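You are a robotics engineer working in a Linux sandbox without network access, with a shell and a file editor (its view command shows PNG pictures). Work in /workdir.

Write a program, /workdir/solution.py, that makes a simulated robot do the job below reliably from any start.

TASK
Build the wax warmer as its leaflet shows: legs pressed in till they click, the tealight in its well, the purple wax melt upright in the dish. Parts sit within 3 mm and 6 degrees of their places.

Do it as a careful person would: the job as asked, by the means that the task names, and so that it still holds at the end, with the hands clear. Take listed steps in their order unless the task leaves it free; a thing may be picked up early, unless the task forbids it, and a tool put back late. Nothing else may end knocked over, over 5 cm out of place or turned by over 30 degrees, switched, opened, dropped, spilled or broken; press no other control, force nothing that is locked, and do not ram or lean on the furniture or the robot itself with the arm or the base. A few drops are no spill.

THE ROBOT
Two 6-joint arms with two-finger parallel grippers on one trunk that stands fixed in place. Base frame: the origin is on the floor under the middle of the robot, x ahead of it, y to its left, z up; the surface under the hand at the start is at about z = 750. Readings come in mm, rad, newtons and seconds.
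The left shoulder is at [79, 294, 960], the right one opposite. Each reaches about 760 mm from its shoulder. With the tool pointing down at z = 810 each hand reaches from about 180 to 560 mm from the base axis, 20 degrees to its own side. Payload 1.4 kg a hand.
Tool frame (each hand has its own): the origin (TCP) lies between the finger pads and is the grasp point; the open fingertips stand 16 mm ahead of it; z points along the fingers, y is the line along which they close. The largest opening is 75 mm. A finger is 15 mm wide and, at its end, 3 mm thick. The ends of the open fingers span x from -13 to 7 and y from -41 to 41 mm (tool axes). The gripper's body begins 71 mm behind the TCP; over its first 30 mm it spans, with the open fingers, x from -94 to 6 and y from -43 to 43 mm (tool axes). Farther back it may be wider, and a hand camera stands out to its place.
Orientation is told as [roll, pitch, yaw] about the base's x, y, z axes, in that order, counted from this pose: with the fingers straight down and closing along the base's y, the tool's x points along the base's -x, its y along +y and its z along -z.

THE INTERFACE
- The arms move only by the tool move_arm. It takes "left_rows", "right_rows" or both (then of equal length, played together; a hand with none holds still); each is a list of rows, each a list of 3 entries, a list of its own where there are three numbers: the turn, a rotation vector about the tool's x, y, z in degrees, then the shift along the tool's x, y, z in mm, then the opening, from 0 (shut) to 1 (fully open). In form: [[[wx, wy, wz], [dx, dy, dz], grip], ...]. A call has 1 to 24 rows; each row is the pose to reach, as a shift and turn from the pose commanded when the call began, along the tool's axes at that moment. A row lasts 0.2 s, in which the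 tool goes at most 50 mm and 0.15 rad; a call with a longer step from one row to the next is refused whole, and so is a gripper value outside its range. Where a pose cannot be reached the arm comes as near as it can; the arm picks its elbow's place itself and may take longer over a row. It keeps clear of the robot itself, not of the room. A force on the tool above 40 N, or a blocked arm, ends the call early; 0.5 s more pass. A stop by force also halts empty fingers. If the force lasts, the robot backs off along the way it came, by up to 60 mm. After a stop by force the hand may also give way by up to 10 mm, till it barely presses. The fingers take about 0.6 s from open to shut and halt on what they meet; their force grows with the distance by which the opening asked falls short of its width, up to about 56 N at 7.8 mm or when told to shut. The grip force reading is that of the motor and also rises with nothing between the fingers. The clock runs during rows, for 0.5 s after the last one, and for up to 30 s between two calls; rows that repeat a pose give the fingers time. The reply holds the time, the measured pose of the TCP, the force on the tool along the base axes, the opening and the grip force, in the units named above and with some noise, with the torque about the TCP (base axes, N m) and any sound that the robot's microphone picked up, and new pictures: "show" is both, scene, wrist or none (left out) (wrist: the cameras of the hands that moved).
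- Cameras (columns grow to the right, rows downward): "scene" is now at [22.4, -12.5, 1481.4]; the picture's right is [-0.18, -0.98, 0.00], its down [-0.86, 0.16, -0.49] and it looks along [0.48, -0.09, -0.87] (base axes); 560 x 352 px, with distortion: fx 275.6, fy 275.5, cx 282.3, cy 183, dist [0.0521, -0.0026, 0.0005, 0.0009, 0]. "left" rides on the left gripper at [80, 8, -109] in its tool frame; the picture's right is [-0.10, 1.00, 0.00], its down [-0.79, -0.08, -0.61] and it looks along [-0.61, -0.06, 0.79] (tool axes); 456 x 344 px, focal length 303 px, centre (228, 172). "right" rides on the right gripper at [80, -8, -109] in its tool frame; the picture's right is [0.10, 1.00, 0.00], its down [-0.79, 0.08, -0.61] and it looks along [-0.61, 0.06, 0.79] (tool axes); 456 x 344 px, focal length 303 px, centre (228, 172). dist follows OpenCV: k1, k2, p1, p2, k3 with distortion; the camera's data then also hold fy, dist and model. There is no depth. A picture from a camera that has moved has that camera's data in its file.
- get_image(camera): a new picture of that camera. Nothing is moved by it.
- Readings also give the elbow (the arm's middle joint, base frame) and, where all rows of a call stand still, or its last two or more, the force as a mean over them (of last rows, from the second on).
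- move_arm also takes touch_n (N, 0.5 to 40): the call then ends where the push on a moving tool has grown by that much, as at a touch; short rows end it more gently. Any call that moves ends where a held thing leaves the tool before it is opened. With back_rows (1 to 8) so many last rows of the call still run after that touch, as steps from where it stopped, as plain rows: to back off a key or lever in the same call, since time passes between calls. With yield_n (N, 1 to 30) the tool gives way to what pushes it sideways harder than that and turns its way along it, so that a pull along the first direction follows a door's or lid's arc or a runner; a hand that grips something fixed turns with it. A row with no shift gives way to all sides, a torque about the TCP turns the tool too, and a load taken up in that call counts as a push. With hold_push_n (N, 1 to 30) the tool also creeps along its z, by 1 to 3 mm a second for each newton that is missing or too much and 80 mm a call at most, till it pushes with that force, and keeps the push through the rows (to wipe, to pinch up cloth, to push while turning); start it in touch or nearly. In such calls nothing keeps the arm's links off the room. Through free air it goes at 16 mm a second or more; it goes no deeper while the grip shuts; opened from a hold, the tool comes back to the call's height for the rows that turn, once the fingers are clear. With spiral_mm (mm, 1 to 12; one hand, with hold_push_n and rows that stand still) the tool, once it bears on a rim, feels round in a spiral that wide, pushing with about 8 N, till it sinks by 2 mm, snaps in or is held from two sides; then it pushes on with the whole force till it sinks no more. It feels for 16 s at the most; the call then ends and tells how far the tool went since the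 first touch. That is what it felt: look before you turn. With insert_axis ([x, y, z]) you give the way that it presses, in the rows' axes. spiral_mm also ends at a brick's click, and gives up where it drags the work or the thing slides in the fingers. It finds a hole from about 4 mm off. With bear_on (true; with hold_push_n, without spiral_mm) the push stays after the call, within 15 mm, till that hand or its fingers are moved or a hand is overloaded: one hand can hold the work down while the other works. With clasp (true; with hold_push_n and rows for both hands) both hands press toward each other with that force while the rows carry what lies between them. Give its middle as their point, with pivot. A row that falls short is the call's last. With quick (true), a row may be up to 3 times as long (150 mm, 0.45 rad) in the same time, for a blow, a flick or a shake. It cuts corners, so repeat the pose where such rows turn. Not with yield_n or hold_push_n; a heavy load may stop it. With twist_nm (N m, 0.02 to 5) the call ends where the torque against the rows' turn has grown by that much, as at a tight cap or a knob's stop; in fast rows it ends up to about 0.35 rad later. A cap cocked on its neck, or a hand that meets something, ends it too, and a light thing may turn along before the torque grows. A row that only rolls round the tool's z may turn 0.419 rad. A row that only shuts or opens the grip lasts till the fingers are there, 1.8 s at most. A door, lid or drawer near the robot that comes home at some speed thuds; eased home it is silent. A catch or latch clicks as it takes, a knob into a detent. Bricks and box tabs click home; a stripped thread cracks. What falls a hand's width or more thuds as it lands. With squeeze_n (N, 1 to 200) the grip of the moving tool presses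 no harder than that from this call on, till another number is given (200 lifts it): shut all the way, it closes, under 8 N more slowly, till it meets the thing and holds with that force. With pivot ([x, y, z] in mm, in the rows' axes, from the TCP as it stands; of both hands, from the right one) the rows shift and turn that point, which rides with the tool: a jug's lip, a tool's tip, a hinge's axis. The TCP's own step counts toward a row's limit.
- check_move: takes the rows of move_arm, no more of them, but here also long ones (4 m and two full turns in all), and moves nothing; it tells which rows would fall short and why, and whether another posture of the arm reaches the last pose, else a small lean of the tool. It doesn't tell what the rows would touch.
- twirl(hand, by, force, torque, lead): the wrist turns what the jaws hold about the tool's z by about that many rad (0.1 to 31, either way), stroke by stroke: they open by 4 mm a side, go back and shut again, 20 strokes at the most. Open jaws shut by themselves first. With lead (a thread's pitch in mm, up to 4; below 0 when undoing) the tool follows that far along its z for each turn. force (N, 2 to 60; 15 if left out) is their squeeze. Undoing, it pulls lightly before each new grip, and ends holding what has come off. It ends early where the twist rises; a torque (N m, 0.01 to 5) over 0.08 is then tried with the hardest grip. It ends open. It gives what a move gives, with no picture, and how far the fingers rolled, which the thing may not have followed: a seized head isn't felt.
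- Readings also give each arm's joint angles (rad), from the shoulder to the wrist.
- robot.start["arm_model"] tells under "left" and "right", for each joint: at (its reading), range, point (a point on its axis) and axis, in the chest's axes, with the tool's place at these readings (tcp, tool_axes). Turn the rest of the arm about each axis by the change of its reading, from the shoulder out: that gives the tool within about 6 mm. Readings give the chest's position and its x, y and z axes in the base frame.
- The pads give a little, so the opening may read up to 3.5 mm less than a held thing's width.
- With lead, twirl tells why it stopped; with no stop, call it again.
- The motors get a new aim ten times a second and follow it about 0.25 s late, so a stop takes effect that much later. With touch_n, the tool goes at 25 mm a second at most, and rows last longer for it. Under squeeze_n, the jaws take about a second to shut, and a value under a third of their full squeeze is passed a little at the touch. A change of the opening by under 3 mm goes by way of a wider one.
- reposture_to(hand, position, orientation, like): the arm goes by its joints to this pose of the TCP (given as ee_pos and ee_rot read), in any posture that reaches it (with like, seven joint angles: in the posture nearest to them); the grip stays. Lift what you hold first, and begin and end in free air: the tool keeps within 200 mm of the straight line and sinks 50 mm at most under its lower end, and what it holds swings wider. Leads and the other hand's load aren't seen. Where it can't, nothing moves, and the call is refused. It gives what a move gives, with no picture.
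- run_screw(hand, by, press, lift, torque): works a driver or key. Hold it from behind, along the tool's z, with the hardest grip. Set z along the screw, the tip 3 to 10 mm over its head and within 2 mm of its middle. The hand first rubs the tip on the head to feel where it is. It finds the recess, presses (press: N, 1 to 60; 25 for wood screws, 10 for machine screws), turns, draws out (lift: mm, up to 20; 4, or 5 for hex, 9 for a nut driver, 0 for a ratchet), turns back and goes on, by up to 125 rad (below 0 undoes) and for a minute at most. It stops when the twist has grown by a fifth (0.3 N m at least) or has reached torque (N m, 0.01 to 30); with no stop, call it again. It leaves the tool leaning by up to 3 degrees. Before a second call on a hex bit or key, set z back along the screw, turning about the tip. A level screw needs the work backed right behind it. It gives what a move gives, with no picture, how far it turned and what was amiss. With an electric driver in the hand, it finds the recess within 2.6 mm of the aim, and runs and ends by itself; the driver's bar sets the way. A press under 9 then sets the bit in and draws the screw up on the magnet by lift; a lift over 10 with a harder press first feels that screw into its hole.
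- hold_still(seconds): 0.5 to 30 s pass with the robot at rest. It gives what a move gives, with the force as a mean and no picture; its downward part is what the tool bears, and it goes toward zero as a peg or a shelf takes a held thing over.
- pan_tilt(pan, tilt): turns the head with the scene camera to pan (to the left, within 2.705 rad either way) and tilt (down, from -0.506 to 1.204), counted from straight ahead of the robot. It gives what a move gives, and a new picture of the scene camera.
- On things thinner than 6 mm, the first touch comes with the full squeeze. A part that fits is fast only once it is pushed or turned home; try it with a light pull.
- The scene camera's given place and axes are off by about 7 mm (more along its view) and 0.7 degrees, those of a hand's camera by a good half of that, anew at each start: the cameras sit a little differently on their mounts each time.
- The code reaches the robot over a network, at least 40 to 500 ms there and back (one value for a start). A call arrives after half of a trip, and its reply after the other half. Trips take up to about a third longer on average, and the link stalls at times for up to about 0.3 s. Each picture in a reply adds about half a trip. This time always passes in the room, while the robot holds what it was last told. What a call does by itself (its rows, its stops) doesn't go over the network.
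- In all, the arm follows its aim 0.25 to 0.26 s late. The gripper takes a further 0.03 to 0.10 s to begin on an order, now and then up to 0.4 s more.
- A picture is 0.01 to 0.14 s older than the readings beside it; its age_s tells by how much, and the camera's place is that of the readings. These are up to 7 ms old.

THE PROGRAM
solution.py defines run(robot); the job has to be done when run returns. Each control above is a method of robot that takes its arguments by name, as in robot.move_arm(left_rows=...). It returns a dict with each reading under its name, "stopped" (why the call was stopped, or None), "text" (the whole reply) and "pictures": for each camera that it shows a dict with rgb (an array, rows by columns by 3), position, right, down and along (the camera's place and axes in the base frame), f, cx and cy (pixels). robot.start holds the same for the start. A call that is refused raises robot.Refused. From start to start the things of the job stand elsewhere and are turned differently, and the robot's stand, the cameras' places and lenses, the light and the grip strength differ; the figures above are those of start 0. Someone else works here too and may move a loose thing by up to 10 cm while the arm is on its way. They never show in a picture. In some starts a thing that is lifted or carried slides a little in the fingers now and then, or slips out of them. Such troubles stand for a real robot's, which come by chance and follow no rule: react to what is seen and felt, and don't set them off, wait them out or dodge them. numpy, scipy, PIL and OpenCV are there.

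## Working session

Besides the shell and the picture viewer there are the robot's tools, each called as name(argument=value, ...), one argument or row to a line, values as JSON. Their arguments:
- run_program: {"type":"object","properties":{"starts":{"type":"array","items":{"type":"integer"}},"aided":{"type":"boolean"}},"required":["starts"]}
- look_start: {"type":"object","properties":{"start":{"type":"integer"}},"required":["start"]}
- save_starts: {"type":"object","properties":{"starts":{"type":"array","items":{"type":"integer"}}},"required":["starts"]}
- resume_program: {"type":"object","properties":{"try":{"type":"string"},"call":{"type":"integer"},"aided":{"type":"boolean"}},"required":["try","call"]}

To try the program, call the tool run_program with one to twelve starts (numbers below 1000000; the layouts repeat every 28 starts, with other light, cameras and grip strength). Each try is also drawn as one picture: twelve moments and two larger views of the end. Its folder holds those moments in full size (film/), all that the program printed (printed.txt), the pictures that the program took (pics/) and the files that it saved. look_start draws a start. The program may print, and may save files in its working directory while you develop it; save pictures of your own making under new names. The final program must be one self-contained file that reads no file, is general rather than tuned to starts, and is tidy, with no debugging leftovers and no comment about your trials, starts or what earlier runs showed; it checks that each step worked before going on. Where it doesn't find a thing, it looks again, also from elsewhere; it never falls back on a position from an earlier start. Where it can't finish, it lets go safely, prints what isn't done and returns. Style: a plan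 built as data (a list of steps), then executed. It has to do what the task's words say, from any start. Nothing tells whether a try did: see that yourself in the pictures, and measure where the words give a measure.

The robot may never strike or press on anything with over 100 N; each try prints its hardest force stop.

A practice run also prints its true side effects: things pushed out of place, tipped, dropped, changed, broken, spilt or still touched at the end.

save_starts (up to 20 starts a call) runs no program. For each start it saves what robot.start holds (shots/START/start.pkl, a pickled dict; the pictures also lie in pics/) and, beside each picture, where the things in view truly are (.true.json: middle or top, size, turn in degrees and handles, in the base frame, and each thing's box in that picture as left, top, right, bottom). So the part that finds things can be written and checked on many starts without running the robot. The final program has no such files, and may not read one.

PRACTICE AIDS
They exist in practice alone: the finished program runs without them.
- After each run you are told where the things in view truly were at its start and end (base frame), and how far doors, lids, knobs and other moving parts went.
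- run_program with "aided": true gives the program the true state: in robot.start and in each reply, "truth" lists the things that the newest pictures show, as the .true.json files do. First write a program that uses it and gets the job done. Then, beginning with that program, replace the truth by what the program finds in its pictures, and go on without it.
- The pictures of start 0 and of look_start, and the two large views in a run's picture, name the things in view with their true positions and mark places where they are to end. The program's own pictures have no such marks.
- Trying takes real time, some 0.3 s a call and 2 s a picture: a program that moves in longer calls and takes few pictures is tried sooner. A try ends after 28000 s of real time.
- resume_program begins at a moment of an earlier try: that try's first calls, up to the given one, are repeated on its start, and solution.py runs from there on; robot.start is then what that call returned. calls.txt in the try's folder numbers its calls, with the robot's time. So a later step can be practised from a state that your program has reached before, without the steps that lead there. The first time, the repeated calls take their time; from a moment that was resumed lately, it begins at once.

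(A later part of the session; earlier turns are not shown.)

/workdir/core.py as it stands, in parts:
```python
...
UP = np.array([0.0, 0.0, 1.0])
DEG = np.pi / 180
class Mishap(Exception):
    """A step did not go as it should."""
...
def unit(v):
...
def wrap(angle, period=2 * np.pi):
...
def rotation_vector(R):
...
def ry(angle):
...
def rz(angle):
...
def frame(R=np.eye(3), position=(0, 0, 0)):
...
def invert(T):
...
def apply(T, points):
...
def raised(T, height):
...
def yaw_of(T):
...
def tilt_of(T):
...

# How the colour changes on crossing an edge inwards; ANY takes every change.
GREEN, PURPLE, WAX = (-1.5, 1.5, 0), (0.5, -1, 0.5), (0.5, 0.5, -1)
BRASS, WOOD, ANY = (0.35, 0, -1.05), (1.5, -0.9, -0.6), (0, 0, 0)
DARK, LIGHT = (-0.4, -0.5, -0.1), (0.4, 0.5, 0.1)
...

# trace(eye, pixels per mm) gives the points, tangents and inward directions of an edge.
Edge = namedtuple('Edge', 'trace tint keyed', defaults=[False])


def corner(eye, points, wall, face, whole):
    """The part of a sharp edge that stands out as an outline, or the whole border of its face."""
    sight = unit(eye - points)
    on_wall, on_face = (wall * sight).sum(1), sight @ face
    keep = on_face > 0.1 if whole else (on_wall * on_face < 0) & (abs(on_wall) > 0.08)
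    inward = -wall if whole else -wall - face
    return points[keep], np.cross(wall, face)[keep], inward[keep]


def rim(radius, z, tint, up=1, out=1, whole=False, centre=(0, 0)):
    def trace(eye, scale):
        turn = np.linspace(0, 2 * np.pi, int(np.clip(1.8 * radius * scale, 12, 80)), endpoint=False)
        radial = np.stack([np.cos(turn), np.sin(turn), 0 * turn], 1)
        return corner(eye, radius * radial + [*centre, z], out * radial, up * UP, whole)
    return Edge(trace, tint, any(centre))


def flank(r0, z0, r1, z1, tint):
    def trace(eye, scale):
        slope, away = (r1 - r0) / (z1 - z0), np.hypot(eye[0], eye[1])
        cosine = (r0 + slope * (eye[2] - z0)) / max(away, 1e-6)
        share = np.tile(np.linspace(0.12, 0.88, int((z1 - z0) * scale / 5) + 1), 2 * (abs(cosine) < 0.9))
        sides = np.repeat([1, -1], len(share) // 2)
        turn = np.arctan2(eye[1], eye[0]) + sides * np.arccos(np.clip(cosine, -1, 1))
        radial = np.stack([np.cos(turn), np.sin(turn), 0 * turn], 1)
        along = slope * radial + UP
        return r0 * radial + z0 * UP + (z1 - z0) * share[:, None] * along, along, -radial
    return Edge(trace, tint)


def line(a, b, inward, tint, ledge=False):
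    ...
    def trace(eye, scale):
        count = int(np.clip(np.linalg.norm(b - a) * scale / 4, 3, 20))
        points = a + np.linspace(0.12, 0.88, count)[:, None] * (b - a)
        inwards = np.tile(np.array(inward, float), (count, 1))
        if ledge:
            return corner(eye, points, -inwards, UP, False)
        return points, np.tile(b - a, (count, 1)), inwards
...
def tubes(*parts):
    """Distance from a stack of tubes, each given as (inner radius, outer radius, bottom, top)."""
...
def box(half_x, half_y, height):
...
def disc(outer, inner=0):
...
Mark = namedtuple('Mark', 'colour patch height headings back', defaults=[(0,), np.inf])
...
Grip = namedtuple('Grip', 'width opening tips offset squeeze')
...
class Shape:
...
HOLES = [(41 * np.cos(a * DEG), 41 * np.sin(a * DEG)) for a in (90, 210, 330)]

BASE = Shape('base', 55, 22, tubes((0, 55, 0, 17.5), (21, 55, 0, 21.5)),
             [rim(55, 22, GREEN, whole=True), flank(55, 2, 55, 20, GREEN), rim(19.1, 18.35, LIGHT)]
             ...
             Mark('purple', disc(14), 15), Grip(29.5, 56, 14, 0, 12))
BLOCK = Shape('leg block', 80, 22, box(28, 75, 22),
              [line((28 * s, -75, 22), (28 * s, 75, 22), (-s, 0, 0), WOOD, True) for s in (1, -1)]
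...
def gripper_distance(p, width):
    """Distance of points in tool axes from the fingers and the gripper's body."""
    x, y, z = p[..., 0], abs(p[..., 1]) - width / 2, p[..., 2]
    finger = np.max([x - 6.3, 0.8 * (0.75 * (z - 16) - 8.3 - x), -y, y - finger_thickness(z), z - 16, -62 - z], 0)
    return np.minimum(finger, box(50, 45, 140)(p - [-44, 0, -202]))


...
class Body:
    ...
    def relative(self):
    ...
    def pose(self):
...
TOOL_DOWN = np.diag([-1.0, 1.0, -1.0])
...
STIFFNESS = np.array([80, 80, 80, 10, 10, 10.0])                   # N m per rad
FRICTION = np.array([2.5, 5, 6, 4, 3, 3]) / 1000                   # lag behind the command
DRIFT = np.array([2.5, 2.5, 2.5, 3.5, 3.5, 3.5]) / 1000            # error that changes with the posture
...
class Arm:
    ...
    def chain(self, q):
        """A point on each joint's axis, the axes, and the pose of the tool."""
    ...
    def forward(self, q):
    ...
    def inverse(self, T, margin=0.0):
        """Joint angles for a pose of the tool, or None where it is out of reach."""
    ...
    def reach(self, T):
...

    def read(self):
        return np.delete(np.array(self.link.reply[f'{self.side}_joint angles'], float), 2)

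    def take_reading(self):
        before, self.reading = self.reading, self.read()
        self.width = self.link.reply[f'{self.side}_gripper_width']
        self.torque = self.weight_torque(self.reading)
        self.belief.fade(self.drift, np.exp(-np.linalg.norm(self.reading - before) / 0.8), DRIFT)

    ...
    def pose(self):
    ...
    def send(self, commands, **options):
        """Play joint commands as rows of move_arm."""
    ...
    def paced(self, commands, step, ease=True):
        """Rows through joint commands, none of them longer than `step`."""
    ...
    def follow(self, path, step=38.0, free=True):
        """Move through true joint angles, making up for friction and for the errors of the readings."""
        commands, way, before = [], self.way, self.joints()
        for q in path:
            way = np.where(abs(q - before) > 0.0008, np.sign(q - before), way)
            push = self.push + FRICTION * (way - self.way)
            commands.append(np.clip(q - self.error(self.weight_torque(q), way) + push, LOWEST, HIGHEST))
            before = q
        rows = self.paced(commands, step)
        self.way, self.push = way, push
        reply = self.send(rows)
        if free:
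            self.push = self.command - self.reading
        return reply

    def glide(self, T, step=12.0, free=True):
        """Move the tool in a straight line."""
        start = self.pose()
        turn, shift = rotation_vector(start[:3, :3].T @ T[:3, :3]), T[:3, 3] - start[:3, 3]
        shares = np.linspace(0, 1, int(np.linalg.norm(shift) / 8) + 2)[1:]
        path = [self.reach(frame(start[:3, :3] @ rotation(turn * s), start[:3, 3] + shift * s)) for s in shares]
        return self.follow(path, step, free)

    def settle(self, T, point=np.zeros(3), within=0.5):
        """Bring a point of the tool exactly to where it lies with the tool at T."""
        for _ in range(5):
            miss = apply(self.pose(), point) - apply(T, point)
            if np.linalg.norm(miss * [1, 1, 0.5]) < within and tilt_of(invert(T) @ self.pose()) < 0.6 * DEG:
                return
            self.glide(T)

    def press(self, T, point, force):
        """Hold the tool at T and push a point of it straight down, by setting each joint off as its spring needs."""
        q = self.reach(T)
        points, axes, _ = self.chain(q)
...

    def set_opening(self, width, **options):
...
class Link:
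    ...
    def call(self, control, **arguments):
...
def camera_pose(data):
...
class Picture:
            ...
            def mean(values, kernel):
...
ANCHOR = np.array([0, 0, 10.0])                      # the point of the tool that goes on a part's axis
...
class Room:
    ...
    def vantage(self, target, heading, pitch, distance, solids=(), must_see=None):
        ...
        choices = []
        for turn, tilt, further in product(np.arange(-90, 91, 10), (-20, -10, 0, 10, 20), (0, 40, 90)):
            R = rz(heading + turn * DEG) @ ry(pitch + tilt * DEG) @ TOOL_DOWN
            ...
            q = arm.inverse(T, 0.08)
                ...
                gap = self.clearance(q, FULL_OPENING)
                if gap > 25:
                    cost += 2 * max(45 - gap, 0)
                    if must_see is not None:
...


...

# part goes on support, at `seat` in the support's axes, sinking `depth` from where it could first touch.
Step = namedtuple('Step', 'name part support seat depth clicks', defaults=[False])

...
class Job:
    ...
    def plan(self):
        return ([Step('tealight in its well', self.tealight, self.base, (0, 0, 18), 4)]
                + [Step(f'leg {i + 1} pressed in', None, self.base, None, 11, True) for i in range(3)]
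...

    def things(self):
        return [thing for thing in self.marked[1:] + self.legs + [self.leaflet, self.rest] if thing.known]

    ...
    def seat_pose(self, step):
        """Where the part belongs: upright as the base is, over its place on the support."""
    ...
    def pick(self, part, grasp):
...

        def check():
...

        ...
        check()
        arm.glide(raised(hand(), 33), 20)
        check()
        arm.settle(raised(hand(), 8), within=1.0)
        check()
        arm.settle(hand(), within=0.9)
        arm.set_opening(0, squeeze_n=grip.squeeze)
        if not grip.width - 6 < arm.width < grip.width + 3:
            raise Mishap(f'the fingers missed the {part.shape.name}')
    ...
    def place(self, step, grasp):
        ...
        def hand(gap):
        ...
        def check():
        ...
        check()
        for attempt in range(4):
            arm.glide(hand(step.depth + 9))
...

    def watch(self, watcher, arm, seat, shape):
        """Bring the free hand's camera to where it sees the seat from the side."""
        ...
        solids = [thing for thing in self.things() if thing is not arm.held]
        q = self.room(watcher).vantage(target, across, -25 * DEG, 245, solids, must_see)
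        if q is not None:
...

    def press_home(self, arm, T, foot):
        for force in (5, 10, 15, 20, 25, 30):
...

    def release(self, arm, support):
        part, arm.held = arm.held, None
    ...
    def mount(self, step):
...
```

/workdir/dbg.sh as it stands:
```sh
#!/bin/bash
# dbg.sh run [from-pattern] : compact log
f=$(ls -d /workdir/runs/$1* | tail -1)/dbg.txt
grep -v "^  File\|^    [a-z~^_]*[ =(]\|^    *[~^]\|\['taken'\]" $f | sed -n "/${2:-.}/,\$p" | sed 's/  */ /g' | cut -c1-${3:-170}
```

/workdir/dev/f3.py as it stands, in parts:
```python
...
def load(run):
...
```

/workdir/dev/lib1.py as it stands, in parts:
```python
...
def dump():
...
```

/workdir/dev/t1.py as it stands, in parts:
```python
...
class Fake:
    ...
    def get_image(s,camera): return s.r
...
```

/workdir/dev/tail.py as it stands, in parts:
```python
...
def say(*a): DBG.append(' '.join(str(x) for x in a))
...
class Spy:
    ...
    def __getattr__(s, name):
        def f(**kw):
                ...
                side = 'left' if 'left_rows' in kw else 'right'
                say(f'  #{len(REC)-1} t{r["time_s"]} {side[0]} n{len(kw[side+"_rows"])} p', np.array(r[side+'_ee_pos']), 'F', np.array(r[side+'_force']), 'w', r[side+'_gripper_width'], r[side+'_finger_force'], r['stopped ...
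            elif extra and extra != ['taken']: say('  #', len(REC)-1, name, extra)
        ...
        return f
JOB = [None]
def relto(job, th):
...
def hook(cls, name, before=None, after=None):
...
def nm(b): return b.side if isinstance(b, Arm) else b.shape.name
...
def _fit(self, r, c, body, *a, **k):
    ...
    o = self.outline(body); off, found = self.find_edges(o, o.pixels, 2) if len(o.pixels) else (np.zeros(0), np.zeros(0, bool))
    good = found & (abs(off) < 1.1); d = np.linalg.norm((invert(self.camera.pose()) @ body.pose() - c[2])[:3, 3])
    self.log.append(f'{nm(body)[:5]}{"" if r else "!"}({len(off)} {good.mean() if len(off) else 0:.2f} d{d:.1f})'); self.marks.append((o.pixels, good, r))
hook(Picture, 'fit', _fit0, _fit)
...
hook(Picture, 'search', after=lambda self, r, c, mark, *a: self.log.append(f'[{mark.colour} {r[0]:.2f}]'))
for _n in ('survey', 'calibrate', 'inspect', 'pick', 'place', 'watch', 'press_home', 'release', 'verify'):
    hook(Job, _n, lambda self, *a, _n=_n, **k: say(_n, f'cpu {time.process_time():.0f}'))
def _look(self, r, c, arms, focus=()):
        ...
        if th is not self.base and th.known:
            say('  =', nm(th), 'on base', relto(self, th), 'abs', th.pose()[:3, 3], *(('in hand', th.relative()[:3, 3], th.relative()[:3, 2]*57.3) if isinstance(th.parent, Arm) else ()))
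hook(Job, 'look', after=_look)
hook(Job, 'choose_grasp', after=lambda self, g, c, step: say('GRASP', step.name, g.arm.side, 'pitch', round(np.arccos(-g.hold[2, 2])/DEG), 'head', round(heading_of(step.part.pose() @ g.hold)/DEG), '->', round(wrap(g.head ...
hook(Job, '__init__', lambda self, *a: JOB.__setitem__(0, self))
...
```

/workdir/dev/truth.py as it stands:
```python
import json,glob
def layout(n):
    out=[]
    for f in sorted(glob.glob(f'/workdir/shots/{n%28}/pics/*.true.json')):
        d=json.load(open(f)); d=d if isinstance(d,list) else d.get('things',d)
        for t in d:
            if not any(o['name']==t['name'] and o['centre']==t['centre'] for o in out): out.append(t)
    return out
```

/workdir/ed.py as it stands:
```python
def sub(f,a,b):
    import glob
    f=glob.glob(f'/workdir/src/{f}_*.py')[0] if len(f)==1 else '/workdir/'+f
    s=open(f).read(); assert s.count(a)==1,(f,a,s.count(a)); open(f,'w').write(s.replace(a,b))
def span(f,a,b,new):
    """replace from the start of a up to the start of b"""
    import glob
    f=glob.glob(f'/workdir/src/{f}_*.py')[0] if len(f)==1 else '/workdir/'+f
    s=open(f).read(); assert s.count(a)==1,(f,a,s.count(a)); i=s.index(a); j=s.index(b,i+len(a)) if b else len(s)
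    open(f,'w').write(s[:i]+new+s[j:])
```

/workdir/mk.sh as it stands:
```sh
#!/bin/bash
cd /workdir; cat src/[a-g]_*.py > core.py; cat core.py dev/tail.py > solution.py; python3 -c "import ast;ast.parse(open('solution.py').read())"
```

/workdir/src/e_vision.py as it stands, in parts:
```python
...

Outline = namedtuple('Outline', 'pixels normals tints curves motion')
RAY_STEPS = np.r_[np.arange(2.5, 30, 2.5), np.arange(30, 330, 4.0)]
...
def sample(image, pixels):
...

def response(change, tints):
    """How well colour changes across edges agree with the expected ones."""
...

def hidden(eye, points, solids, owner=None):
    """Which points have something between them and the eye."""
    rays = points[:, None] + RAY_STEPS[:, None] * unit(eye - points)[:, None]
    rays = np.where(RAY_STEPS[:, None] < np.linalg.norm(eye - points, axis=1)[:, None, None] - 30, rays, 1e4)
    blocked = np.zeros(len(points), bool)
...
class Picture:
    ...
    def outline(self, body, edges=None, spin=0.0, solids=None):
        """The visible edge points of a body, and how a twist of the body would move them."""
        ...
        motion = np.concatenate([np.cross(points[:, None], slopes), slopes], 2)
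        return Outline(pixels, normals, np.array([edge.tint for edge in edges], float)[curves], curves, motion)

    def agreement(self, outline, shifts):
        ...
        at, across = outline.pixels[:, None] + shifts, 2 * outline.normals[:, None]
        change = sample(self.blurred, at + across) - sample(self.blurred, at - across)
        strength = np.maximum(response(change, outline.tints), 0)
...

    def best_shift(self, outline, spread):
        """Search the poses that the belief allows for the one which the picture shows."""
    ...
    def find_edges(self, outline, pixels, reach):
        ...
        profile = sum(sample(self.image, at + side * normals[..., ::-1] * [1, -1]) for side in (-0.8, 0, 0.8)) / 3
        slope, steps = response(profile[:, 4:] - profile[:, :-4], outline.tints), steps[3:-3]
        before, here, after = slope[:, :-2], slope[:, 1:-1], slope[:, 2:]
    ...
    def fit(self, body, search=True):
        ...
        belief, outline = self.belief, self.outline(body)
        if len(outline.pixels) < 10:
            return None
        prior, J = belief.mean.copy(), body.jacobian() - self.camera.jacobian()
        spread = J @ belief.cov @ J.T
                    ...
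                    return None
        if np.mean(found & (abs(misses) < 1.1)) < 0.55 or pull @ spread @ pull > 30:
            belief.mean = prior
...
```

View /workdir/v/a.png

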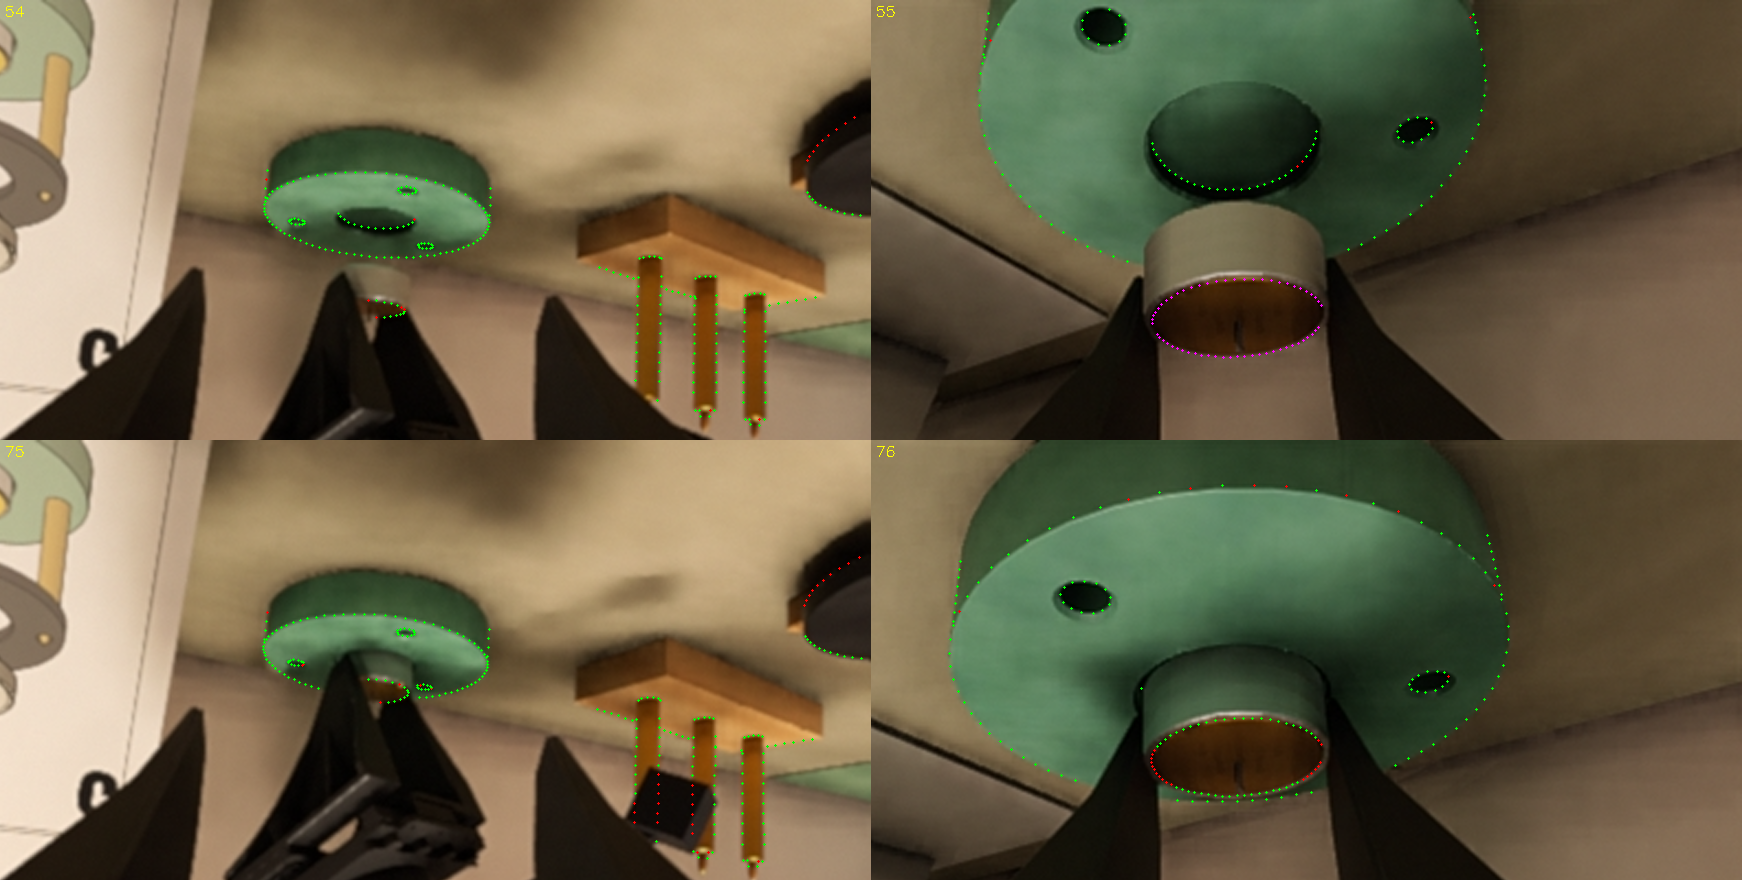

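run_program(
  starts=[0],
  aided=true,
)

```text
start 0: the program ran to its end; ended at 307 s after 242 calls; force stops 0; side effects: none; picture: runs/013_start0/film.png
truly, at the start (base frame, mm): warmer base middle [543.0, 8.0, 761.0], turned -145.0 degrees; beeswax tealight middle [374.0, -13.0, 758.0], turned 112.0 degrees; dish ring middle [370.0, 161.0, 768.0], turned -54.0 degrees; warmer dish middle [356.0, -364.0, 763.0], turned -20.0 degrees; wax melt middle [328.0, -123.0, 762.0], turned -17.0 degrees; warmer leg middle [520.0, 250.0, 810.0], turned 82.0 degrees; warmer leg middle [514.0, 201.0, 810.0], turned 82.0 degrees; warmer leg middle [507.0, 151.0, 810.0], turned 82.0 degrees; ring rest middle [370.0, 161.0, 757.0], turned -74.0 degrees; leg block middle [514.0, 201.0, 761.0], turned -98.0 degrees; wax warmer leaflet middle [523.0, -305.0, 883.0], turned -90.0 degrees
truly, at the end (base frame, mm): warmer base middle [543.0, 8.0, 761.0], turned -145.0 degrees; beeswax tealight middle [374.0, -13.0, 758.0], turned 112.0 degrees; dish ring middle [370.0, 161.0, 768.0], turned -54.0 degrees; warmer dish middle [356.0, -364.0, 763.0], turned -20.0 degrees; wax melt middle [328.0, -123.0, 762.0], turned -17.0 degrees; warmer leg middle [520.0, 250.0, 810.0], turned 82.0 degrees; warmer leg middle [514.0, 201.0, 810.0], turned 82.0 degrees; warmer leg middle [507.0, 151.0, 810.0], turned 82.0 degrees; wick pin middle [229.0, 571.0, 807.0], turned 90.0 degrees; pin block middle [230.0, 570.0, 767.0], turned -90.0 degrees; mould tube middle [262.0, -777.0, 809.0], turned 90.0 degrees; mould tube middle [318.0, -777.0, 809.0], turned 90.0 degrees; ball mould leaflet middle [439.0, 710.0, 883.0], turned -90.0 degrees; mould tube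 middle [262.0, -833.0, 809.0], turned 90.0 degrees; mould tube middle [318.0, -833.0, 809.0], turned 90.0 degrees; tube block middle [290.0, -805.0, 761.0], turned -90.0 degrees
```

```bash
cd /workdir; python3 - <<'E'
import pickle,glob,numpy as np
o=pickle.load(open(sorted(glob.glob('runs/013*'))[-1]+'/x.pkl','rb'))
f=lambda v:' '.join('%3.0f'%x for x in v)
for i,(s,d,a,b) in enumerate(o[:59]):
    if i<40 or i>50: print(f(d),'|',f(a),'|',f(b-a) if abs(b-a).max()>.5 else '')
E
```

```text
  0   0   0   0   0   0 |  -1  -0  -5   5   4   9 | 
  3   3  -3   3   3   3 |   1  -0  -5   3   4   9 | 
  6   6  -6   6   6   6 |   3  -0  -2   1   4   9 | 
  9   9  -9   9   9   9 |  10   3  -5   8  11  11 | 
 12  12 -12  12  12  12 |  11   8  -5   8  12  13 |   0  -1   0   0  -1   0
 15  15 -15  15  15  15 |  11  14 -16  17  11  13 | 
 18  18 -18  18  18  18 |  15  14 -14  15  11  14 |   0   0   0   0   0  -1
 18  18 -18  18  18  18 |  15  14 -14  15  11  13 | 
 15  15 -15  15  15  15 |  13  14 -14  15  11  13 | 
 12  12 -12  12  12  12 |  11  14 -16  15  11  13 |   2   0   2   0   0   0
  9   9  -9   9   9   9 |  11  14 -16  15  11  13 | 
  6   6  -6   6   6   6 |  11  12  -9   7  11  13 | 
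  3   3  -3   3   3   3 |  10  10  -9   7  11  11 |   0   2   0   0   0   0
  0   0   0   0   0   0 |   4   5  -0  -0   0   4 |  -1   0   0   0   0   0
 -3  -3   3  -3  -3  -3 |  -1   5  -0  -0   0   1 |   0  -2   0   0   0   0
 -6  -6   6  -6  -6  -6 |  -3   3  -0  -0   0  -1 |   0   0   0   0   0   2
 -9  -9   9  -9  -9  -9 |  -6  -2   5  -6  -9  -6 | 
-12 -12  12 -12 -12 -12 |  -8  -4   5  -4  -9  -8 |   0   0   0  -2   0   0
-15 -15  15 -15 -15 -15 | -10  -4   5  -4 -10 -10 | 
-18 -18  18 -18 -18 -18 | -15 -13  14 -11 -14 -17 |   2   2   0   0   0   0
-15 -15  15 -15 -15 -15 | -15 -13  16 -13 -14 -17 |   2   2   0   0   0   0
-12 -12  12 -12 -12 -12 | -11 -11  16 -11 -12 -15 | 
 -9  -9   9  -9  -9  -9 | -10 -11  16 -11 -12 -15 | 
 -6  -6   6  -6  -6  -6 |  -6 -11  16 -11  -9  -6 | 
 -3  -3   3  -3  -3  -3 |  -4 -11  14 -11  -9  -5 |   0   0   0   0   0  -1
  0   0   0   0   0   0 |  -3  -2   2  -0  -3  -1 |   4   2  -2   0   1   2
  2   6   2  -9   6   3 |  -3  -0   3  -7  -2   1 |   6   0   2  -4   7   0
 -4   4   3   2   0   4 |  -1   1   3   1   4   6 | 
 -5  -1  -3   4   0  -2 |  -3   1  -2   7   4   4 |   2   0   0   0   0   0
 -5  -2   0  -2   9   7 |  -3   1  -2   1   7   7 | 
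-19 -13  -1  -3   1   2 | -17  -6   2  -6   0   7 |   0   2   0   0   2   0
 15  -8  -3  14   5   5 |  15  -6   2   8   7   7 | 
 -4 -12   1   1  -9  -5 |   1  -6   2   3  -5  -1 |   0   0   0   0   2   0
 -1  -7  -1   1   0  -4 |   1  -6   2  -0  -2  -1 |   0   0   0   0  -1   0
  4   6   2  -6   5  -4 |   6   1   3  -4   2  -1 |  -2   2   0   0   0   0
  6  -8   6  -0  -9  -2 |   6   1   5  -2  -5  -3 |  -2   0   0  -2   0   0
  0   2  -7  -8   1  -3 |   3   1 -11  -0  -2  -3 | 
  2   5 -12   2   9  -2 |   3   3 -14   5   4  -1 |   0   2   0  -2   0   2
 -6   5   2   6  -2 -10 |  -6   3   3   3  -5 -10 |   2   2   0   0   2   2
 -1  -3   5   1 -11  -8 |  -1   5   2   5 -10 -10 |   0  -2   0   0   0   0
  6  -4  -7  -6  -3  11 |   6  -2  -9  -2  -7  13 | 
 -8   1 -15  -0   6  -2 |  -8   1 -14   3   5   1 | 
 -4   2   5   5  14   1 |  -3   5   7   5  11   2 |   0   0   2  -2   0   0
 -4  -1  -1   1  -0   1 |  -4   3  -2   3  -2   1 |   1   0   2   0   0   0
-12   6  -4  -8   4   9 | -11   8  -4  -7   2   9 | 
  3   1  -7  20   6  -8 |   3   3  -4  17   2 -10 |   1   0   0   0   0   0
 -5   1 -11   1  -3   9 |  -6   7 -11   1  -5  11 |   2   0   0   2   2   0
  7 -19   0 -11   8   1 |  10 -16   2  -9   9   4 |  -2  -2   0   0   0   0
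```

```bash
cd /workdir; cat > dev/x1.py <<'E'

def run(robot):
    job=Job(robot); out=[]; still=[]
    for arm,pos,head in ((job.arms[0],[450,120,900],-25),):
        q0=arm.reach(frame(rz(head*DEG)@ry(-30*DEG)@TOOL_DOWN,pos))
        arm.send(arm.paced([q0],38)); rng=np.random.default_rng(1)
        def rd():
            r=job.link.reply; c=robot.get_image(camera=arm.side)['pictures'][arm.side]
            return dict(p=r['left_ee_pos'],rot=r['left_ee_rot'],q=arm.reading.copy(),cam=camera_pose(c))
        for k in range(10):
            job.link.call('hold_still',seconds=0.5); still.append(rd())
        sg=np.array([1,1,-1,1,1,1])
        def ramp(a,n): return [a*sg*(1-i/n) for i in range(n+1)]
        def dith(amp,n,rep): return [np.array([6,9,10,8,7,7.])*amp*(-1)**(i//rep)*(1-(i//rep)/n) for i in range(n*rep)]+[np.zeros(6)]
        modes={'ramp30/1':[30*sg]*2+ramp(30,1),'ramp30/3':[30*sg]*2+ramp(30,3),'ramp30/8':[30*sg]*2+ramp(30,8),'ramp60/5':[60*sg]*2+ramp(60,5),'step16':[16*sg]*3+ramp(16,1),
               'dith1':dith(2.5,16,1),'dith2':dith(1.6,10,2)}
        for name,seq in modes.items():
            for k in range(10):
                d=rng.normal(0,4,6); arm.send([q0+(d+x)/1000 for x in seq]); out.append((name,q0+d/1000,rd()))
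    import pickle; pickle.dump((still,out),open('x.pkl','wb'))
E
cat core.py dev/x1.py > solution.py
```

```text
(no output)
```

run_program(
  starts=[0],
  aided=true,
)

```text
start 0: the program ran to its end; ended at 222 s after 161 calls; force stops 0; side effects: none; picture: runs/014_start0/film.png
truly, at the start (base frame, mm): warmer base middle [543.0, 8.0, 761.0], turned -145.0 degrees; beeswax tealight middle [374.0, -13.0, 758.0], turned 112.0 degrees; dish ring middle [370.0, 161.0, 768.0], turned -54.0 degrees; warmer dish middle [356.0, -364.0, 763.0], turned -20.0 degrees; wax melt middle [328.0, -123.0, 762.0], turned -17.0 degrees; warmer leg middle [520.0, 250.0, 810.0], turned 82.0 degrees; warmer leg middle [514.0, 201.0, 810.0], turned 82.0 degrees; warmer leg middle [507.0, 151.0, 810.0], turned 82.0 degrees; ring rest middle [370.0, 161.0, 757.0], turned -74.0 degrees; leg block middle [514.0, 201.0, 761.0], turned -98.0 degrees; wax warmer leaflet middle [523.0, -305.0, 883.0], turned -90.0 degrees
truly, at the end (base frame, mm): warmer base middle [543.0, 8.0, 761.0], turned -145.0 degrees; beeswax tealight middle [374.0, -13.0, 758.0], turned 112.0 degrees; dish ring middle [370.0, 161.0, 768.0], turned -54.0 degrees; warmer dish middle [356.0, -364.0, 763.0], turned -20.0 degrees; wax melt middle [328.0, -123.0, 762.0], turned -17.0 degrees; warmer leg middle [520.0, 250.0, 810.0], turned 82.0 degrees; warmer leg middle [514.0, 201.0, 810.0], turned 82.0 degrees; warmer leg middle [507.0, 151.0, 810.0], turned 82.0 degrees; ring rest middle [370.0, 161.0, 757.0], turned -74.0 degrees; leg block middle [514.0, 201.0, 761.0], turned -98.0 degrees; wax warmer leaflet middle [523.0, -305.0, 883.0], turned -90.0 degrees
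```

```bash
cd /workdir; cat > dev/x1a.py <<'E'
import pickle,glob
exec(open('/workdir/core.py').read()); np.set_printoptions(suppress=True,precision=2,linewidth=200)
still,out=pickle.load(open(sorted(glob.glob('runs/014*'))[-1]+'/x.pkl','rb'))
class F: start=pickle.load(open('shots/0/start.pkl','rb'))
job=Job(F); arm=job.arms[0]
print('p',np.std([s['p'] for s in still],0),'rot',np.std([s['rot'] for s in still],0)*1e3,'q',np.std([s['q'] for s in still],0)*1e3)
print('cam',np.std([s['cam'][:3,3] for s in still],0),np.std([rotation_vector(s['cam'][:3,:3]@still[0]['cam'][:3,:3].T) for s in still],0)*1e3)
al=still+[o[2] for o in out]
M=[invert(arm.forward(s['q']))@s['cam'] for s in al]; U,_,V=np.linalg.svd(np.mean(M,0)[:3,:3]); mount=frame(U@V,np.mean(M,0)[:3,3]); print(mount[:3,3],rotation_vector(mount[:3,:3])*1000)
qc=lambda s:arm.inverse(s['cam']@invert(mount))
print('q from cam: still',np.std([qc(s) for s in still],0)*1e3,'vs joints',np.std([qc(s)-s['q'] for s in al],0)*1e3,'tcp vs ee_pos',np.std([(s['cam']@invert(mount))[:3,3]-s['p'] for s in al],0),np.mean([(s['cam']@invert(mount))[:3,3]-s['p'] for s in al],0))
for name in dict.fromkeys(o[0] for o in out):
    E=np.array([qc(s)-q for n,q,s in out if n==name])*1e3; P=np.array([np.array(s['p'])-arm.forward(q)[:3,3] for n,q,s in out if n==name])
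    print('%9s'%name,'mean',E.mean(0).round(1),'sd',E.std(0).round(1),'tcp sd',P.std(0))
E
python3 dev/x1a.py; ./dbg.sh 012 "GRASP leg 1" | grep -v "n[12] p" | head -50 | cut -c1-130
```

```text
p [0.1  0.05 0.13] rot [0. 0. 0.] q [0.  0.  0.  0.  0.  0.3]
cam [0.08 0.   0.07] [0.14 0.28 0.21]
[  80.17    8.49 -109.42] [-496.06 -548.87 1600.76]
q from cam: still [0.13 0.12 0.32 0.1  0.04 0.08] vs joints [1.02 1.02 1.06 0.84 0.87 0.75] tcp vs ee_pos [0.21 0.33 0.29] [0.04 0.01 0.05]
 ramp30/1 mean [ 4.3  8.8 -4.1  5.   4.8  5.2] sd [1.3 2.5 3.7 3.4 2.6 1.8] tcp sd [0.34 0.25 0.25]
 ramp30/3 mean [ 4.4  7.9 -3.5  4.9  5.8  6.2] sd [1.4 2.8 3.6 3.2 2.7 2.3] tcp sd [0.3  0.42 0.5 ]
 ramp30/8 mean [ 4.4  9.5 -6.4  6.7  4.9  5.2] sd [0.7 3.2 4.1 4.8 1.7 2.1] tcp sd [0.26 0.45 0.66]
 ramp60/5 mean [ 4.1  9.6 -7.4  8.8  5.3  4.4] sd [0.9 2.9 4.6 4.6 1.5 1.4] tcp sd [0.29 0.4  0.25]
   step16 mean [ 5.7  6.6 -3.2  2.4  4.1  4.6] sd [0.9 1.7 3.2 3.2 2.4 1.6] tcp sd [0.47 0.33 0.54]
    dith1 mean [ 2.   0.9 -0.9  2.7  1.1  1.4] sd [0.8 1.3 2.3 2.8 1.2 1.6] tcp sd [0.44 0.46 0.67]
    dith2 mean [ 1.6  0.7  0.9  0.8 -0.6  0.3] sd [0.9 1.1 1.9 2.3 1.1 1.8] tcp sd [0.57 0.36 0.88]
GRASP leg 1 pressed in left pitch 35 head -8 -> -5 cpu 23
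pick cpu 23
 #139 t211.3 l n24 p [504.9 174.9 961.8] F [-0.8 0.2 0. ] w 40.1 0.0 
 #140 t212.8 l n4 p [503.1 150.5 904.2] F [-0.1 0. 0.1] w 40.1 0.1 
 pic #142 l leg(23 1.00 d2.1) base(70 0.97 d1.2) teali(31 1.00 d0.2) leg(17 0.94 d1.0) leg(12 1.00 d0.4)
 #143 t215.8 l n4 p [505. 149.5 851.4] F [-1.4 0.3 -0.1] w 40.1 0.1 
 pic #145 l leg(61 0.98 d1.4) base(71 0.94 d0.1) leg b(30 1.00 d0.7) teali(35 1.00 d0.0) leg(56 0.98 d0.4) leg(31 1.00 d0.3)
 #146 t218.6 l n3 p [504.1 150.3 827.7] F [ 0.8 -0.4 -0.2] w 40.1 0.1 
 pic #148 l leg(71 0.99 d1.4) base(67 0.97 d0.4) leg b(34 1.00 d0.0) teali(36 1.00 d0.2) leg(67 0.99 d0.3) leg(33 1.00 d0.5)
 #151 t224.6 l n5 p [503.6 155.3 846.4] F [-0.7 0.5 -1.2] w 10.9 56.3 
place cpu 25
 #152 t231.3 l n24 p [532.8 -14.3 901.7] F [-0.6 -0.2 -1.5] w 10.9 56.3 
 #153 t232.7 l n3 p [562.2 -30. 858.1] F [-2.8 2.3 -0.1] w 10.9 56.3 
watch cpu 26
 pic #155 r 
 pic #156 l base(30 1.00 d3.2) leg(41 0.95 d0.7)
 #157 t236.1 l n3 p [565.2 -20. 838.3] F [ 0.5 -0.4 -0.9] w 10.9 56.0 
 pic #161 r 
 pic #162 l base(48 0.94 d1.9) leg(41 0.98 d0.2) teali(33 1.00 d0.1)
 pic #169 r 
 pic #170 l base(49 0.92 d0.4) leg(41 0.88 d0.2) teali(37 1.00 d0.1)
 #171 t249.0 l n9 p [564.8 -24.8 828.4] F [-0.2 0.4 2.1] w 10.9 55.9 
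 pic #173 r 
 pic #174 l base(55 0.96 d0.4) leg(36 0.94 d0.1) teali(42 1.00 d0.0)
 #175 t252.1 l n3 p [563.6 -23.5 835.6] F [-2.4 1.5 -1.8] w 10.9 56.2 
 pic #182 r 
 pic #183 l base(48 0.94 d0.9) leg(41 1.00 d0.3) teali(34 1.00 d0.0)
 pic #190 r 
 pic #191 l base(54 0.94 d0.4) leg(41 0.93 d0.5) teali(40 1.00 d0.1)
 pic #198 r 
 pic #199 l base(50 0.94 d0.9) leg(41 1.00 d0.4) teali(33 1.00 d0.1)
 pic #206 r 
 pic #207 l base(52 0.94 d1.4) leg(41 0.85 d0.1) teali(38 1.00 d0.0)
 #208 t280.6 l n7 p [564.6 -25.8 829.3] F [ 2.4 -1. 2.2] w 10.9 55.8 
 pic #210 r 
 pic #211 l base(55 0.95 d1.0) leg(36 0.92 d0.1) teali(42 1.00 d0.1)
 #212 t284.0 l n3 p [560.6 -23.4 836.4] F [-0.6 0.6 -1.1] w 10.9 55.9 
 pic #217 r 
 pic #218 l base(50 0.94 d0.4) leg(41 0.90 d0.0) teali(38 1.00 d0.0)
 pic #225 r 
 pic #226 l base(53 0.92 d1.5) leg(41 0.88 d0.3) teali(39 1.00 d0.0)
 pic #233 r 
 pic #234 l base(51 0.92 d0.2) leg(41 0.88 d0.4) teali(35 1.00 d0.0)
 pic #241 r 
 pic #242 l base(53 0.89 d0.6) leg(42 0.90 d0.2) teali(37 1.00 d0.1)
 #243 t310.4 l n8 p [563.4 -27. 828.1] F [ 0.4 -0.7 2.7] w 10.9 56.1 
 pic #245 r 
 pic #246 l base(55 0.96 d0.8) leg(36 0.89 d0.1) teali(44 1.00 d0.1)
 pic #254 r 
 pic #255 l base(54 0.93 d1.0) leg(41 0.90 d0.1) teali(39 1.00 d0.1)
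```

```bash
cd /workdir; python3 - <<'E'
from ed import *
sub('b',"BRASS, WOOD, ANY = (0.35, 0, -1.05),","BRASS, WOOD, ANY = (0.5, 0.1, -0.6),")
sub('b',"# How the colour changes on crossing an edge inwards; ANY takes every change.","# How the colour's shares change on crossing an edge inwards; ANY takes every change.")
span('b',"# trace(eye, pixels per mm)","def flank(","""# trace(eye, pixels per mm) gives the points, tangents and inward directions of an edge.
# A keyed edge shows the spin; a faint one helps a fit but need not show.
Edge = namedtuple('Edge', 'trace tint faint keyed', defaults=[False, False])


def corner(eye, points, wall, face, part):
    \"\"\"Of a sharp edge: what stands out as an 'outline', shows as a 'crease', or is the 'border' of its face.\"\"\"
    sight = unit(eye - points)
    on_wall, on_face = (wall * sight).sum(1), sight @ face
    keep = {'outline': (on_wall * on_face < 0) & (abs(on_wall) > 0.08),
            'crease': (on_wall > 0.15) & (on_face > 0.1), 'border': on_face > 0.1}[part]
    inward = -wall - face if part == 'outline' else -wall
    return points[keep], np.cross(wall, face)[keep], inward[keep]


def rim(radius, z, tint, part='outline', up=1, out=1, centre=(0, 0), faint=False):
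    def trace(eye, scale):
        turn = np.linspace(0, 2 * np.pi, int(np.clip(1.8 * radius * scale, 14, 80)), endpoint=False)
        radial = np.stack([np.cos(turn), np.sin(turn), 0 * turn], 1)
        return corner(eye, radius * radial + [*centre, z], out * radial, up * UP, part)
    return Edge(trace, tint, faint, any(centre))


""")
sub('b',"def flank(r0, z0, r1, z1, tint):","def flank(r0, z0, r1, z1, tint, faint=False):")
sub('b',"along, -radial\n    return Edge(trace, tint)","along, -radial\n    return Edge(trace, tint, faint)")
sub('b',"corner(eye, points, -inwards, UP, False)","corner(eye, points, -inwards, UP, 'outline')")
span('b',"BASE = Shape(","BLOCK = Shape(","""BASE = Shape('base', 55, 22, tubes((0, 55, 0, 17), (21, 55, 0, 21.5)),
             [rim(55, 22, GREEN), rim(55, 22, LIGHT, 'crease'), flank(55, 2, 55, 20, GREEN),
              rim(19.1, 18.35, LIGHT, faint=True)] + [rim(3.95, 21.7, DARK, 'border', centre=hole) for hole in HOLES],
             Mark('green', disc(54), 13))
TEALIGHT = Shape('tealight', 19, 16, tubes((0, 18.8, 0, 15.8)),
                 [rim(17.4, 16.3, WAX, 'border'), rim(19, 0, ANY, up=-1, faint=True), flank(19, 1, 19, 15, ANY, True)],
                 Mark('wax', disc(16), 16), Grip(38, 66, 7, 0, 14))
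LEG = Shape('leg', 6, 98, tubes((0, 5.6, 11, 86), (0, 3.8, 0, 11), (0, 2, 86, 97)),
            [flank(5.7, 12, 5.7, 85, BRASS), rim(5.7, 11, BRASS, up=-1), rim(5.7, 85.9, BRASS),
             flank(2.3, 89, 2.3, 94, BRASS), flank(3.8, 1, 3.8, 8, BRASS), rim(3.5, 0, BRASS, up=-1)],
            None, Grip(12, 40, 44, 0, 200))
RING = Shape('ring', 51, 8, tubes((24.5, 50.6, 0, 7.7)),
             [rim(50.55, 8, DARK), rim(24.55, 8, DARK, out=-1), rim(50.55, 8, LIGHT, 'crease', faint=True),
              rim(50.55, 0, DARK, up=-1, faint=True), rim(24.55, 0, DARK, up=-1, out=-1, faint=True)]
             + [rim(3.4, 7.8, ANY, 'border', centre=hole) for hole in HOLES],
             Mark('black', disc(50, 26), 18), Grip(27, 48, 1.0, 37.2, 40))
DISH = Shape('dish', 29, 26, tubes((26.2, 28.8, 14, 25.8), (22.5, 25, 8, 14), (0, 19, 0, 3)),
             [rim(29, 26, ANY, 'border'), rim(26, 26, LIGHT, out=-1), rim(29, 14, ANY, up=-1, faint=True),
              rim(17.8, 3.4, ANY, faint=True), flank(29, 14, 29, 26, ANY, True)],
             Mark('white', disc(27), 18), Grip(58, 75, 13, 0, 18))
MELT = Shape('melt', 15, 24, tubes((0, 11, 0, 12), (0, 12.6, 12, 23.8)),
             [rim(14.5, 24, PURPLE), rim(14.5, 24, ANY, 'crease', faint=True), rim(11, 0, PURPLE, up=-1),
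              flank(11, 0, 14.5, 24, PURPLE)],
             Mark('purple', disc(14), 15), Grip(29.5, 56, 14, 0, 12))
""")
sub('b',"    return np.minimum(finger, box(50, 45, 140)(p - [-44, 0, -202]))",
"    body, camera = box(50, 45, 140)(p - [-44, 0, -202]), box(50, 22, 24)(p - [56, 0, -128])\n    return np.min([finger, body, camera], 0)")
# vision
sub('e',"'pixels normals tints curves motion'","'pixels normals tints sure curves motion'")
span('e',"def response(","def hidden(","""def response(change, level, tints):
    \"\"\"How well colour changes across edges agree with the expected ones, whatever the light.\"\"\"
    change = 140 * change / (level + 25)
    signed = (change * tints[:, None]).sum(-1)
    return np.where(tints.any(1)[:, None], signed, np.linalg.norm(change, axis=-1) / 1.7)


""")
sub('e',"- 30, rays, 1e4)","- 35, rays, 1e4)")
sub('e',"        return Outline(pixels, normals, np.array([edge.tint for edge in edges], float)[curves], curves, motion)",
"        tints, sure = np.array([edge.tint for edge in edges], float), np.array([not edge.faint for edge in edges])\n        return Outline(pixels, normals, tints[curves], sure[curves], curves, motion)")
span('e',"        change = sample(self.blurred, at + across)","    def best_shift","""        inside, outside = sample(self.blurred, at + across), sample(self.blurred, at - across)
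        strength = np.maximum(response(inside - outside, (inside + outside) / 2, outline.tints), 0)
        return np.average(strength / (strength + 14), 0, 0.3 + outline.sure)

""")
sub('e',"        slope, steps = response(profile[:, 4:] - profile[:, :-4], outline.tints), steps[3:-3]",
"        slope = response(profile[:, 4:] - profile[:, :-4], profile.mean(1, keepdims=True), outline.tints)\n        steps = steps[3:-3]")
sub('e',"        if len(outline.pixels) < 10:\n            return None\n        prior","        if outline.sure.sum() < 9:\n            return None\n        prior")
sub('e',"                if len(outline.pixels) < 10:","                if outline.sure.sum() < 9:")
sub('e',"np.mean(found & (abs(misses) < 1.1)) < 0.55","np.mean((found & (abs(misses) < 1.1))[outline.sure]) < 0.55")
# arm
sub('d',"FRICTION = np.array([2.5, 5, 6, 4, 3, 3]) / 1000 ","FRICTION = np.array([3.5, 7, 6, 5, 4, 4]) / 1000 ")
span('d',"    def read(self):","    def take_reading","""    def read(self):
        \"\"\"The joint angles as read, refined by the finer reading of the tool's place.\"\"\"
        q = np.delete(np.array(self.link.reply[f'{self.side}_joint angles'], float), 2)
        points, axes, T = self.chain(q)
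        J = np.cross(axes, T[:3, 3] - points).T
        return q + J.T @ np.linalg.solve(J @ J.T + 200 ** 2 * np.eye(3), self.link.reply[f'{self.side}_ee_pos'] - T[:3, 3])

""")
sub('d',"np.exp(-np.linalg.norm(self.reading - before) / 0.8)","np.exp(-np.linalg.norm(self.reading - before) / 0.8 - 0.005)")
sub('d',"abs(q - before) > 0.0008","abs(q - before) > 0.004")
sub('d',"int(np.linalg.norm(shift) / 8) + 2","int(np.linalg.norm(shift) / 20) + 2")
span('d',"    def settle(","    def press(","""    def settle(self, T, point=np.zeros(3), within=0.6):
        \"\"\"Come down onto a pose, again if need be: the joints stop alike only after like strokes.\"\"\"
        q = self.reach(T)
        back = self.reach(raised(T, 7)) - q
        back = np.where(abs(back) > 0.008, back, 0.008 * np.where(abs(back) > 0.001, np.sign(back), 1))
        for _ in range(4):
            self.follow([q + back, q], 10.0)
            miss = apply(self.pose(), point) - apply(T, point)
            if np.linalg.norm(miss * [1, 1, 0.4]) < within:
                return

""")
sub('f',"(-20, -10, 0, 10, 20), (0, 40, 90))","(-20, -10, 0, 10, 20), (0, 40, 90, 150))")
sub('f',"if gap > 25:","if gap > 18:")
sub('f',"cost += 2 * max(45 - gap, 0)","cost += 1.5 * max(40 - gap, 0)")
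# job
sub('g',"# part goes on support, at `seat` in the support's axes, sinking `depth` from where it could first touch.\nStep = namedtuple('Step', 'name part support seat depth clicks', defaults=[False])",
"# The part goes to `seat` in the support's axes, sinking `depth` from where it could first touch,\n# and is pushed there with `push` newtons; one that `clicks` is then pressed home.\nStep = namedtuple('Step', 'name part support seat depth push clicks', defaults=[False])")
span('g',"        return ([Step('tealight","    def things","""        return ([Step('tealight in its well', self.tealight, self.base, (0, 0, 17), 5, 3)]
                + [Step(f'leg {i + 1} pressed in', None, self.base, None, 11, 6, True) for i in range(3)]
                + [Step('ring on the legs', self.ring, self.base, (0, 0, 97), 12, 2),
                   Step('dish in the ring', self.dish, self.ring, (0, 0, 2), 6, 1.5),
                   Step('melt in the dish', self.melt, self.dish, (0, 0, 3.4), 23, 0)])

""")
span('g',"        arm.glide(raised(hand(), 33), 20)","        arm.set_opening(0, squeeze","""        arm.glide(raised(hand(), 33), 20)
        check()
        arm.settle(raised(hand(), 20), ANCHOR, 1.0)
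        check()
        arm.glide(hand(), 6.0, free=False)
        check()
""")
span('g',"        for attempt in range(4):","    def watch(","""        off = lambda: (part.pose() - self.seat_pose(step))[:3, 3]
        for attempt in range(4):
            arm.glide(hand(step.depth + 10))
            for _ in range(3):
                arm.settle(hand(step.depth + 3), foot())
                check()
                if np.linalg.norm(off()[:2]) < 0.8:
                    break
            level = raised(arm.pose(), -off()[2])
            arm.glide(raised(level, step.depth - 5 if step.clicks else -1), 3.0, free=False)
            arm.press(raised(level, max(off()[2] - 3, -1)), foot(), step.push)
            if step.clicks and off()[2] < step.depth - 1.2:
                for force in (10, 15, 20, 25, 30):
                    if 'click' in arm.press(raised(level, max(off()[2] - 2, 0)), foot(), force)['text']:
                        break
            arm.press(raised(level, off()[2] - 1), foot(), 0)
            check()
            if off()[2] < 2.2:
                break
        else:
            raise Mishap(f'the {part.shape.name} does not go into its place')
        self.release(arm, step.support)

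""")
span('g',"    def press_home","    def release","")
sub('g',"-25 * DEG, 245","-20 * DEG, 245")
sub('dev/tail.py',"'watch', 'press_home', ","'watch', ")
sub('dev/tail.py',"good = found & (abs(off) < 1.1); d =","good = found & (abs(off) < 1.1); sure = o.sure; d =")
sub('dev/tail.py',"{good.mean() if len(off) else 0:.2f}","{100*good[sure].mean() if sure.any() else 0:.0f}")
sub('dev/tail.py',"    self.log.append(f'{nm(body)[:5]}","    if not r or not FOCUS or body in FOCUS: self.log.append(f'{nm(body)[:5]}")
sub('dev/tail.py',"hook(Job, 'look', after=_look)","FOCUS = []\nhook(Job, 'look', lambda self, arms, focus=(): FOCUS.__setitem__(slice(None), focus), after=lambda *a, **k: (FOCUS.clear(), _look(*a, **k)))")
sub('dev/tail.py',"say('  =', nm(th), 'on base', relto(self, th), 'abs', th.pose()[:3, 3], *(('in hand', th.relative()[:3, 3], th.relative()[:3, 2]*57.3) if isinstance(th.parent, Arm) else ()))",
"""st = STEP[0]
            if th.parent is None or th.parent is self.block: continue
            o = invert(self.seat_pose(st)) @ th.pose()
            say('  =', 'off', (th.pose() - self.seat_pose(st))[:3, 3], 'tilt %.1f' % (tilt_of(o)/DEG), *(('yaw %.1f' % wrap(yaw_of(o)/DEG, 120),) if th is self.ring else ()), *(('in hand', th.relative()[:3, 3], '%.1f' % (np.arctan2(th.relative()[0, 2], -th.relative()[2, 2])/DEG)) if isinstance(th.parent, Arm) else ()))""")
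sub('dev/tail.py',"JOB = [None]","JOB = [None]; STEP = [None]")
sub('dev/tail.py',"hook(Job, 'choose_grasp', after=","hook(Job, 'choose_grasp', lambda self, step: STEP.__setitem__(0, step), after=")
sub('dev/tail.py',"""say(f'  #{len(REC)-1} t{r["time_s"]} {side[0]} n""","""say(f'  #{len(REC)-1} {side[0]} n""")
sub('dev/tail.py',"'F', np.array(r[side+'_force']), 'w', r[side+'_gripper_width'], r[side+'_finger_force']","'F', np.round(r[side+'_force']).astype(int), 'w', r[side+'_gripper_width']")
E
./mk.sh; python3 dev/t1.py | cut -c1-250 | head -4
```

```text
29 [True, True]   pic #-1 s [white 0.64] leafl(32 100 d12.3) [green 0.98] base(30 100 d5.3) base(73 100 d3.0) [wood 0.89] leg b(10 100 d3.2) [black 0.93] ring(45 100 d1.6) [white 1.00] dish(34 100 d4.6) [wax 1.00] teali(16 100 d3.2) [purple 1.00] mel
     leafl[9.9 2. ]1 base[ 5.2 -1.3]-0 leg b[ 5.  -0.6]-1 ring[ 4.3 -2.2] dish[ 6.5 -3.5] teali[ 8.8 -3.6] melt[ 5.4 -2.2]
31 [True, True]   pic #-1 s [white 0.64] leafl(33 97 d10.6) [green 0.99] base(37 100 d8.1) base(80 100 d6.5) [wood 0.84] leg b(12 92 d2.3) [black 0.97] ring(53 100 d0.3) [white 0.99] dish(37 91 d3.5) [wax 0.84] teali(16 100 d1.3) [purple 0.99] melt(1
     leafl[11.6  0.8]-0 base[ 8.5 -0.9]-0 leg b[12.3 -0.5]-1 ring[8.6 0.4] dish[ 8.9 -3. ] teali[ 9.1 -1.1] melt[ 7.1 -1. ]
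```

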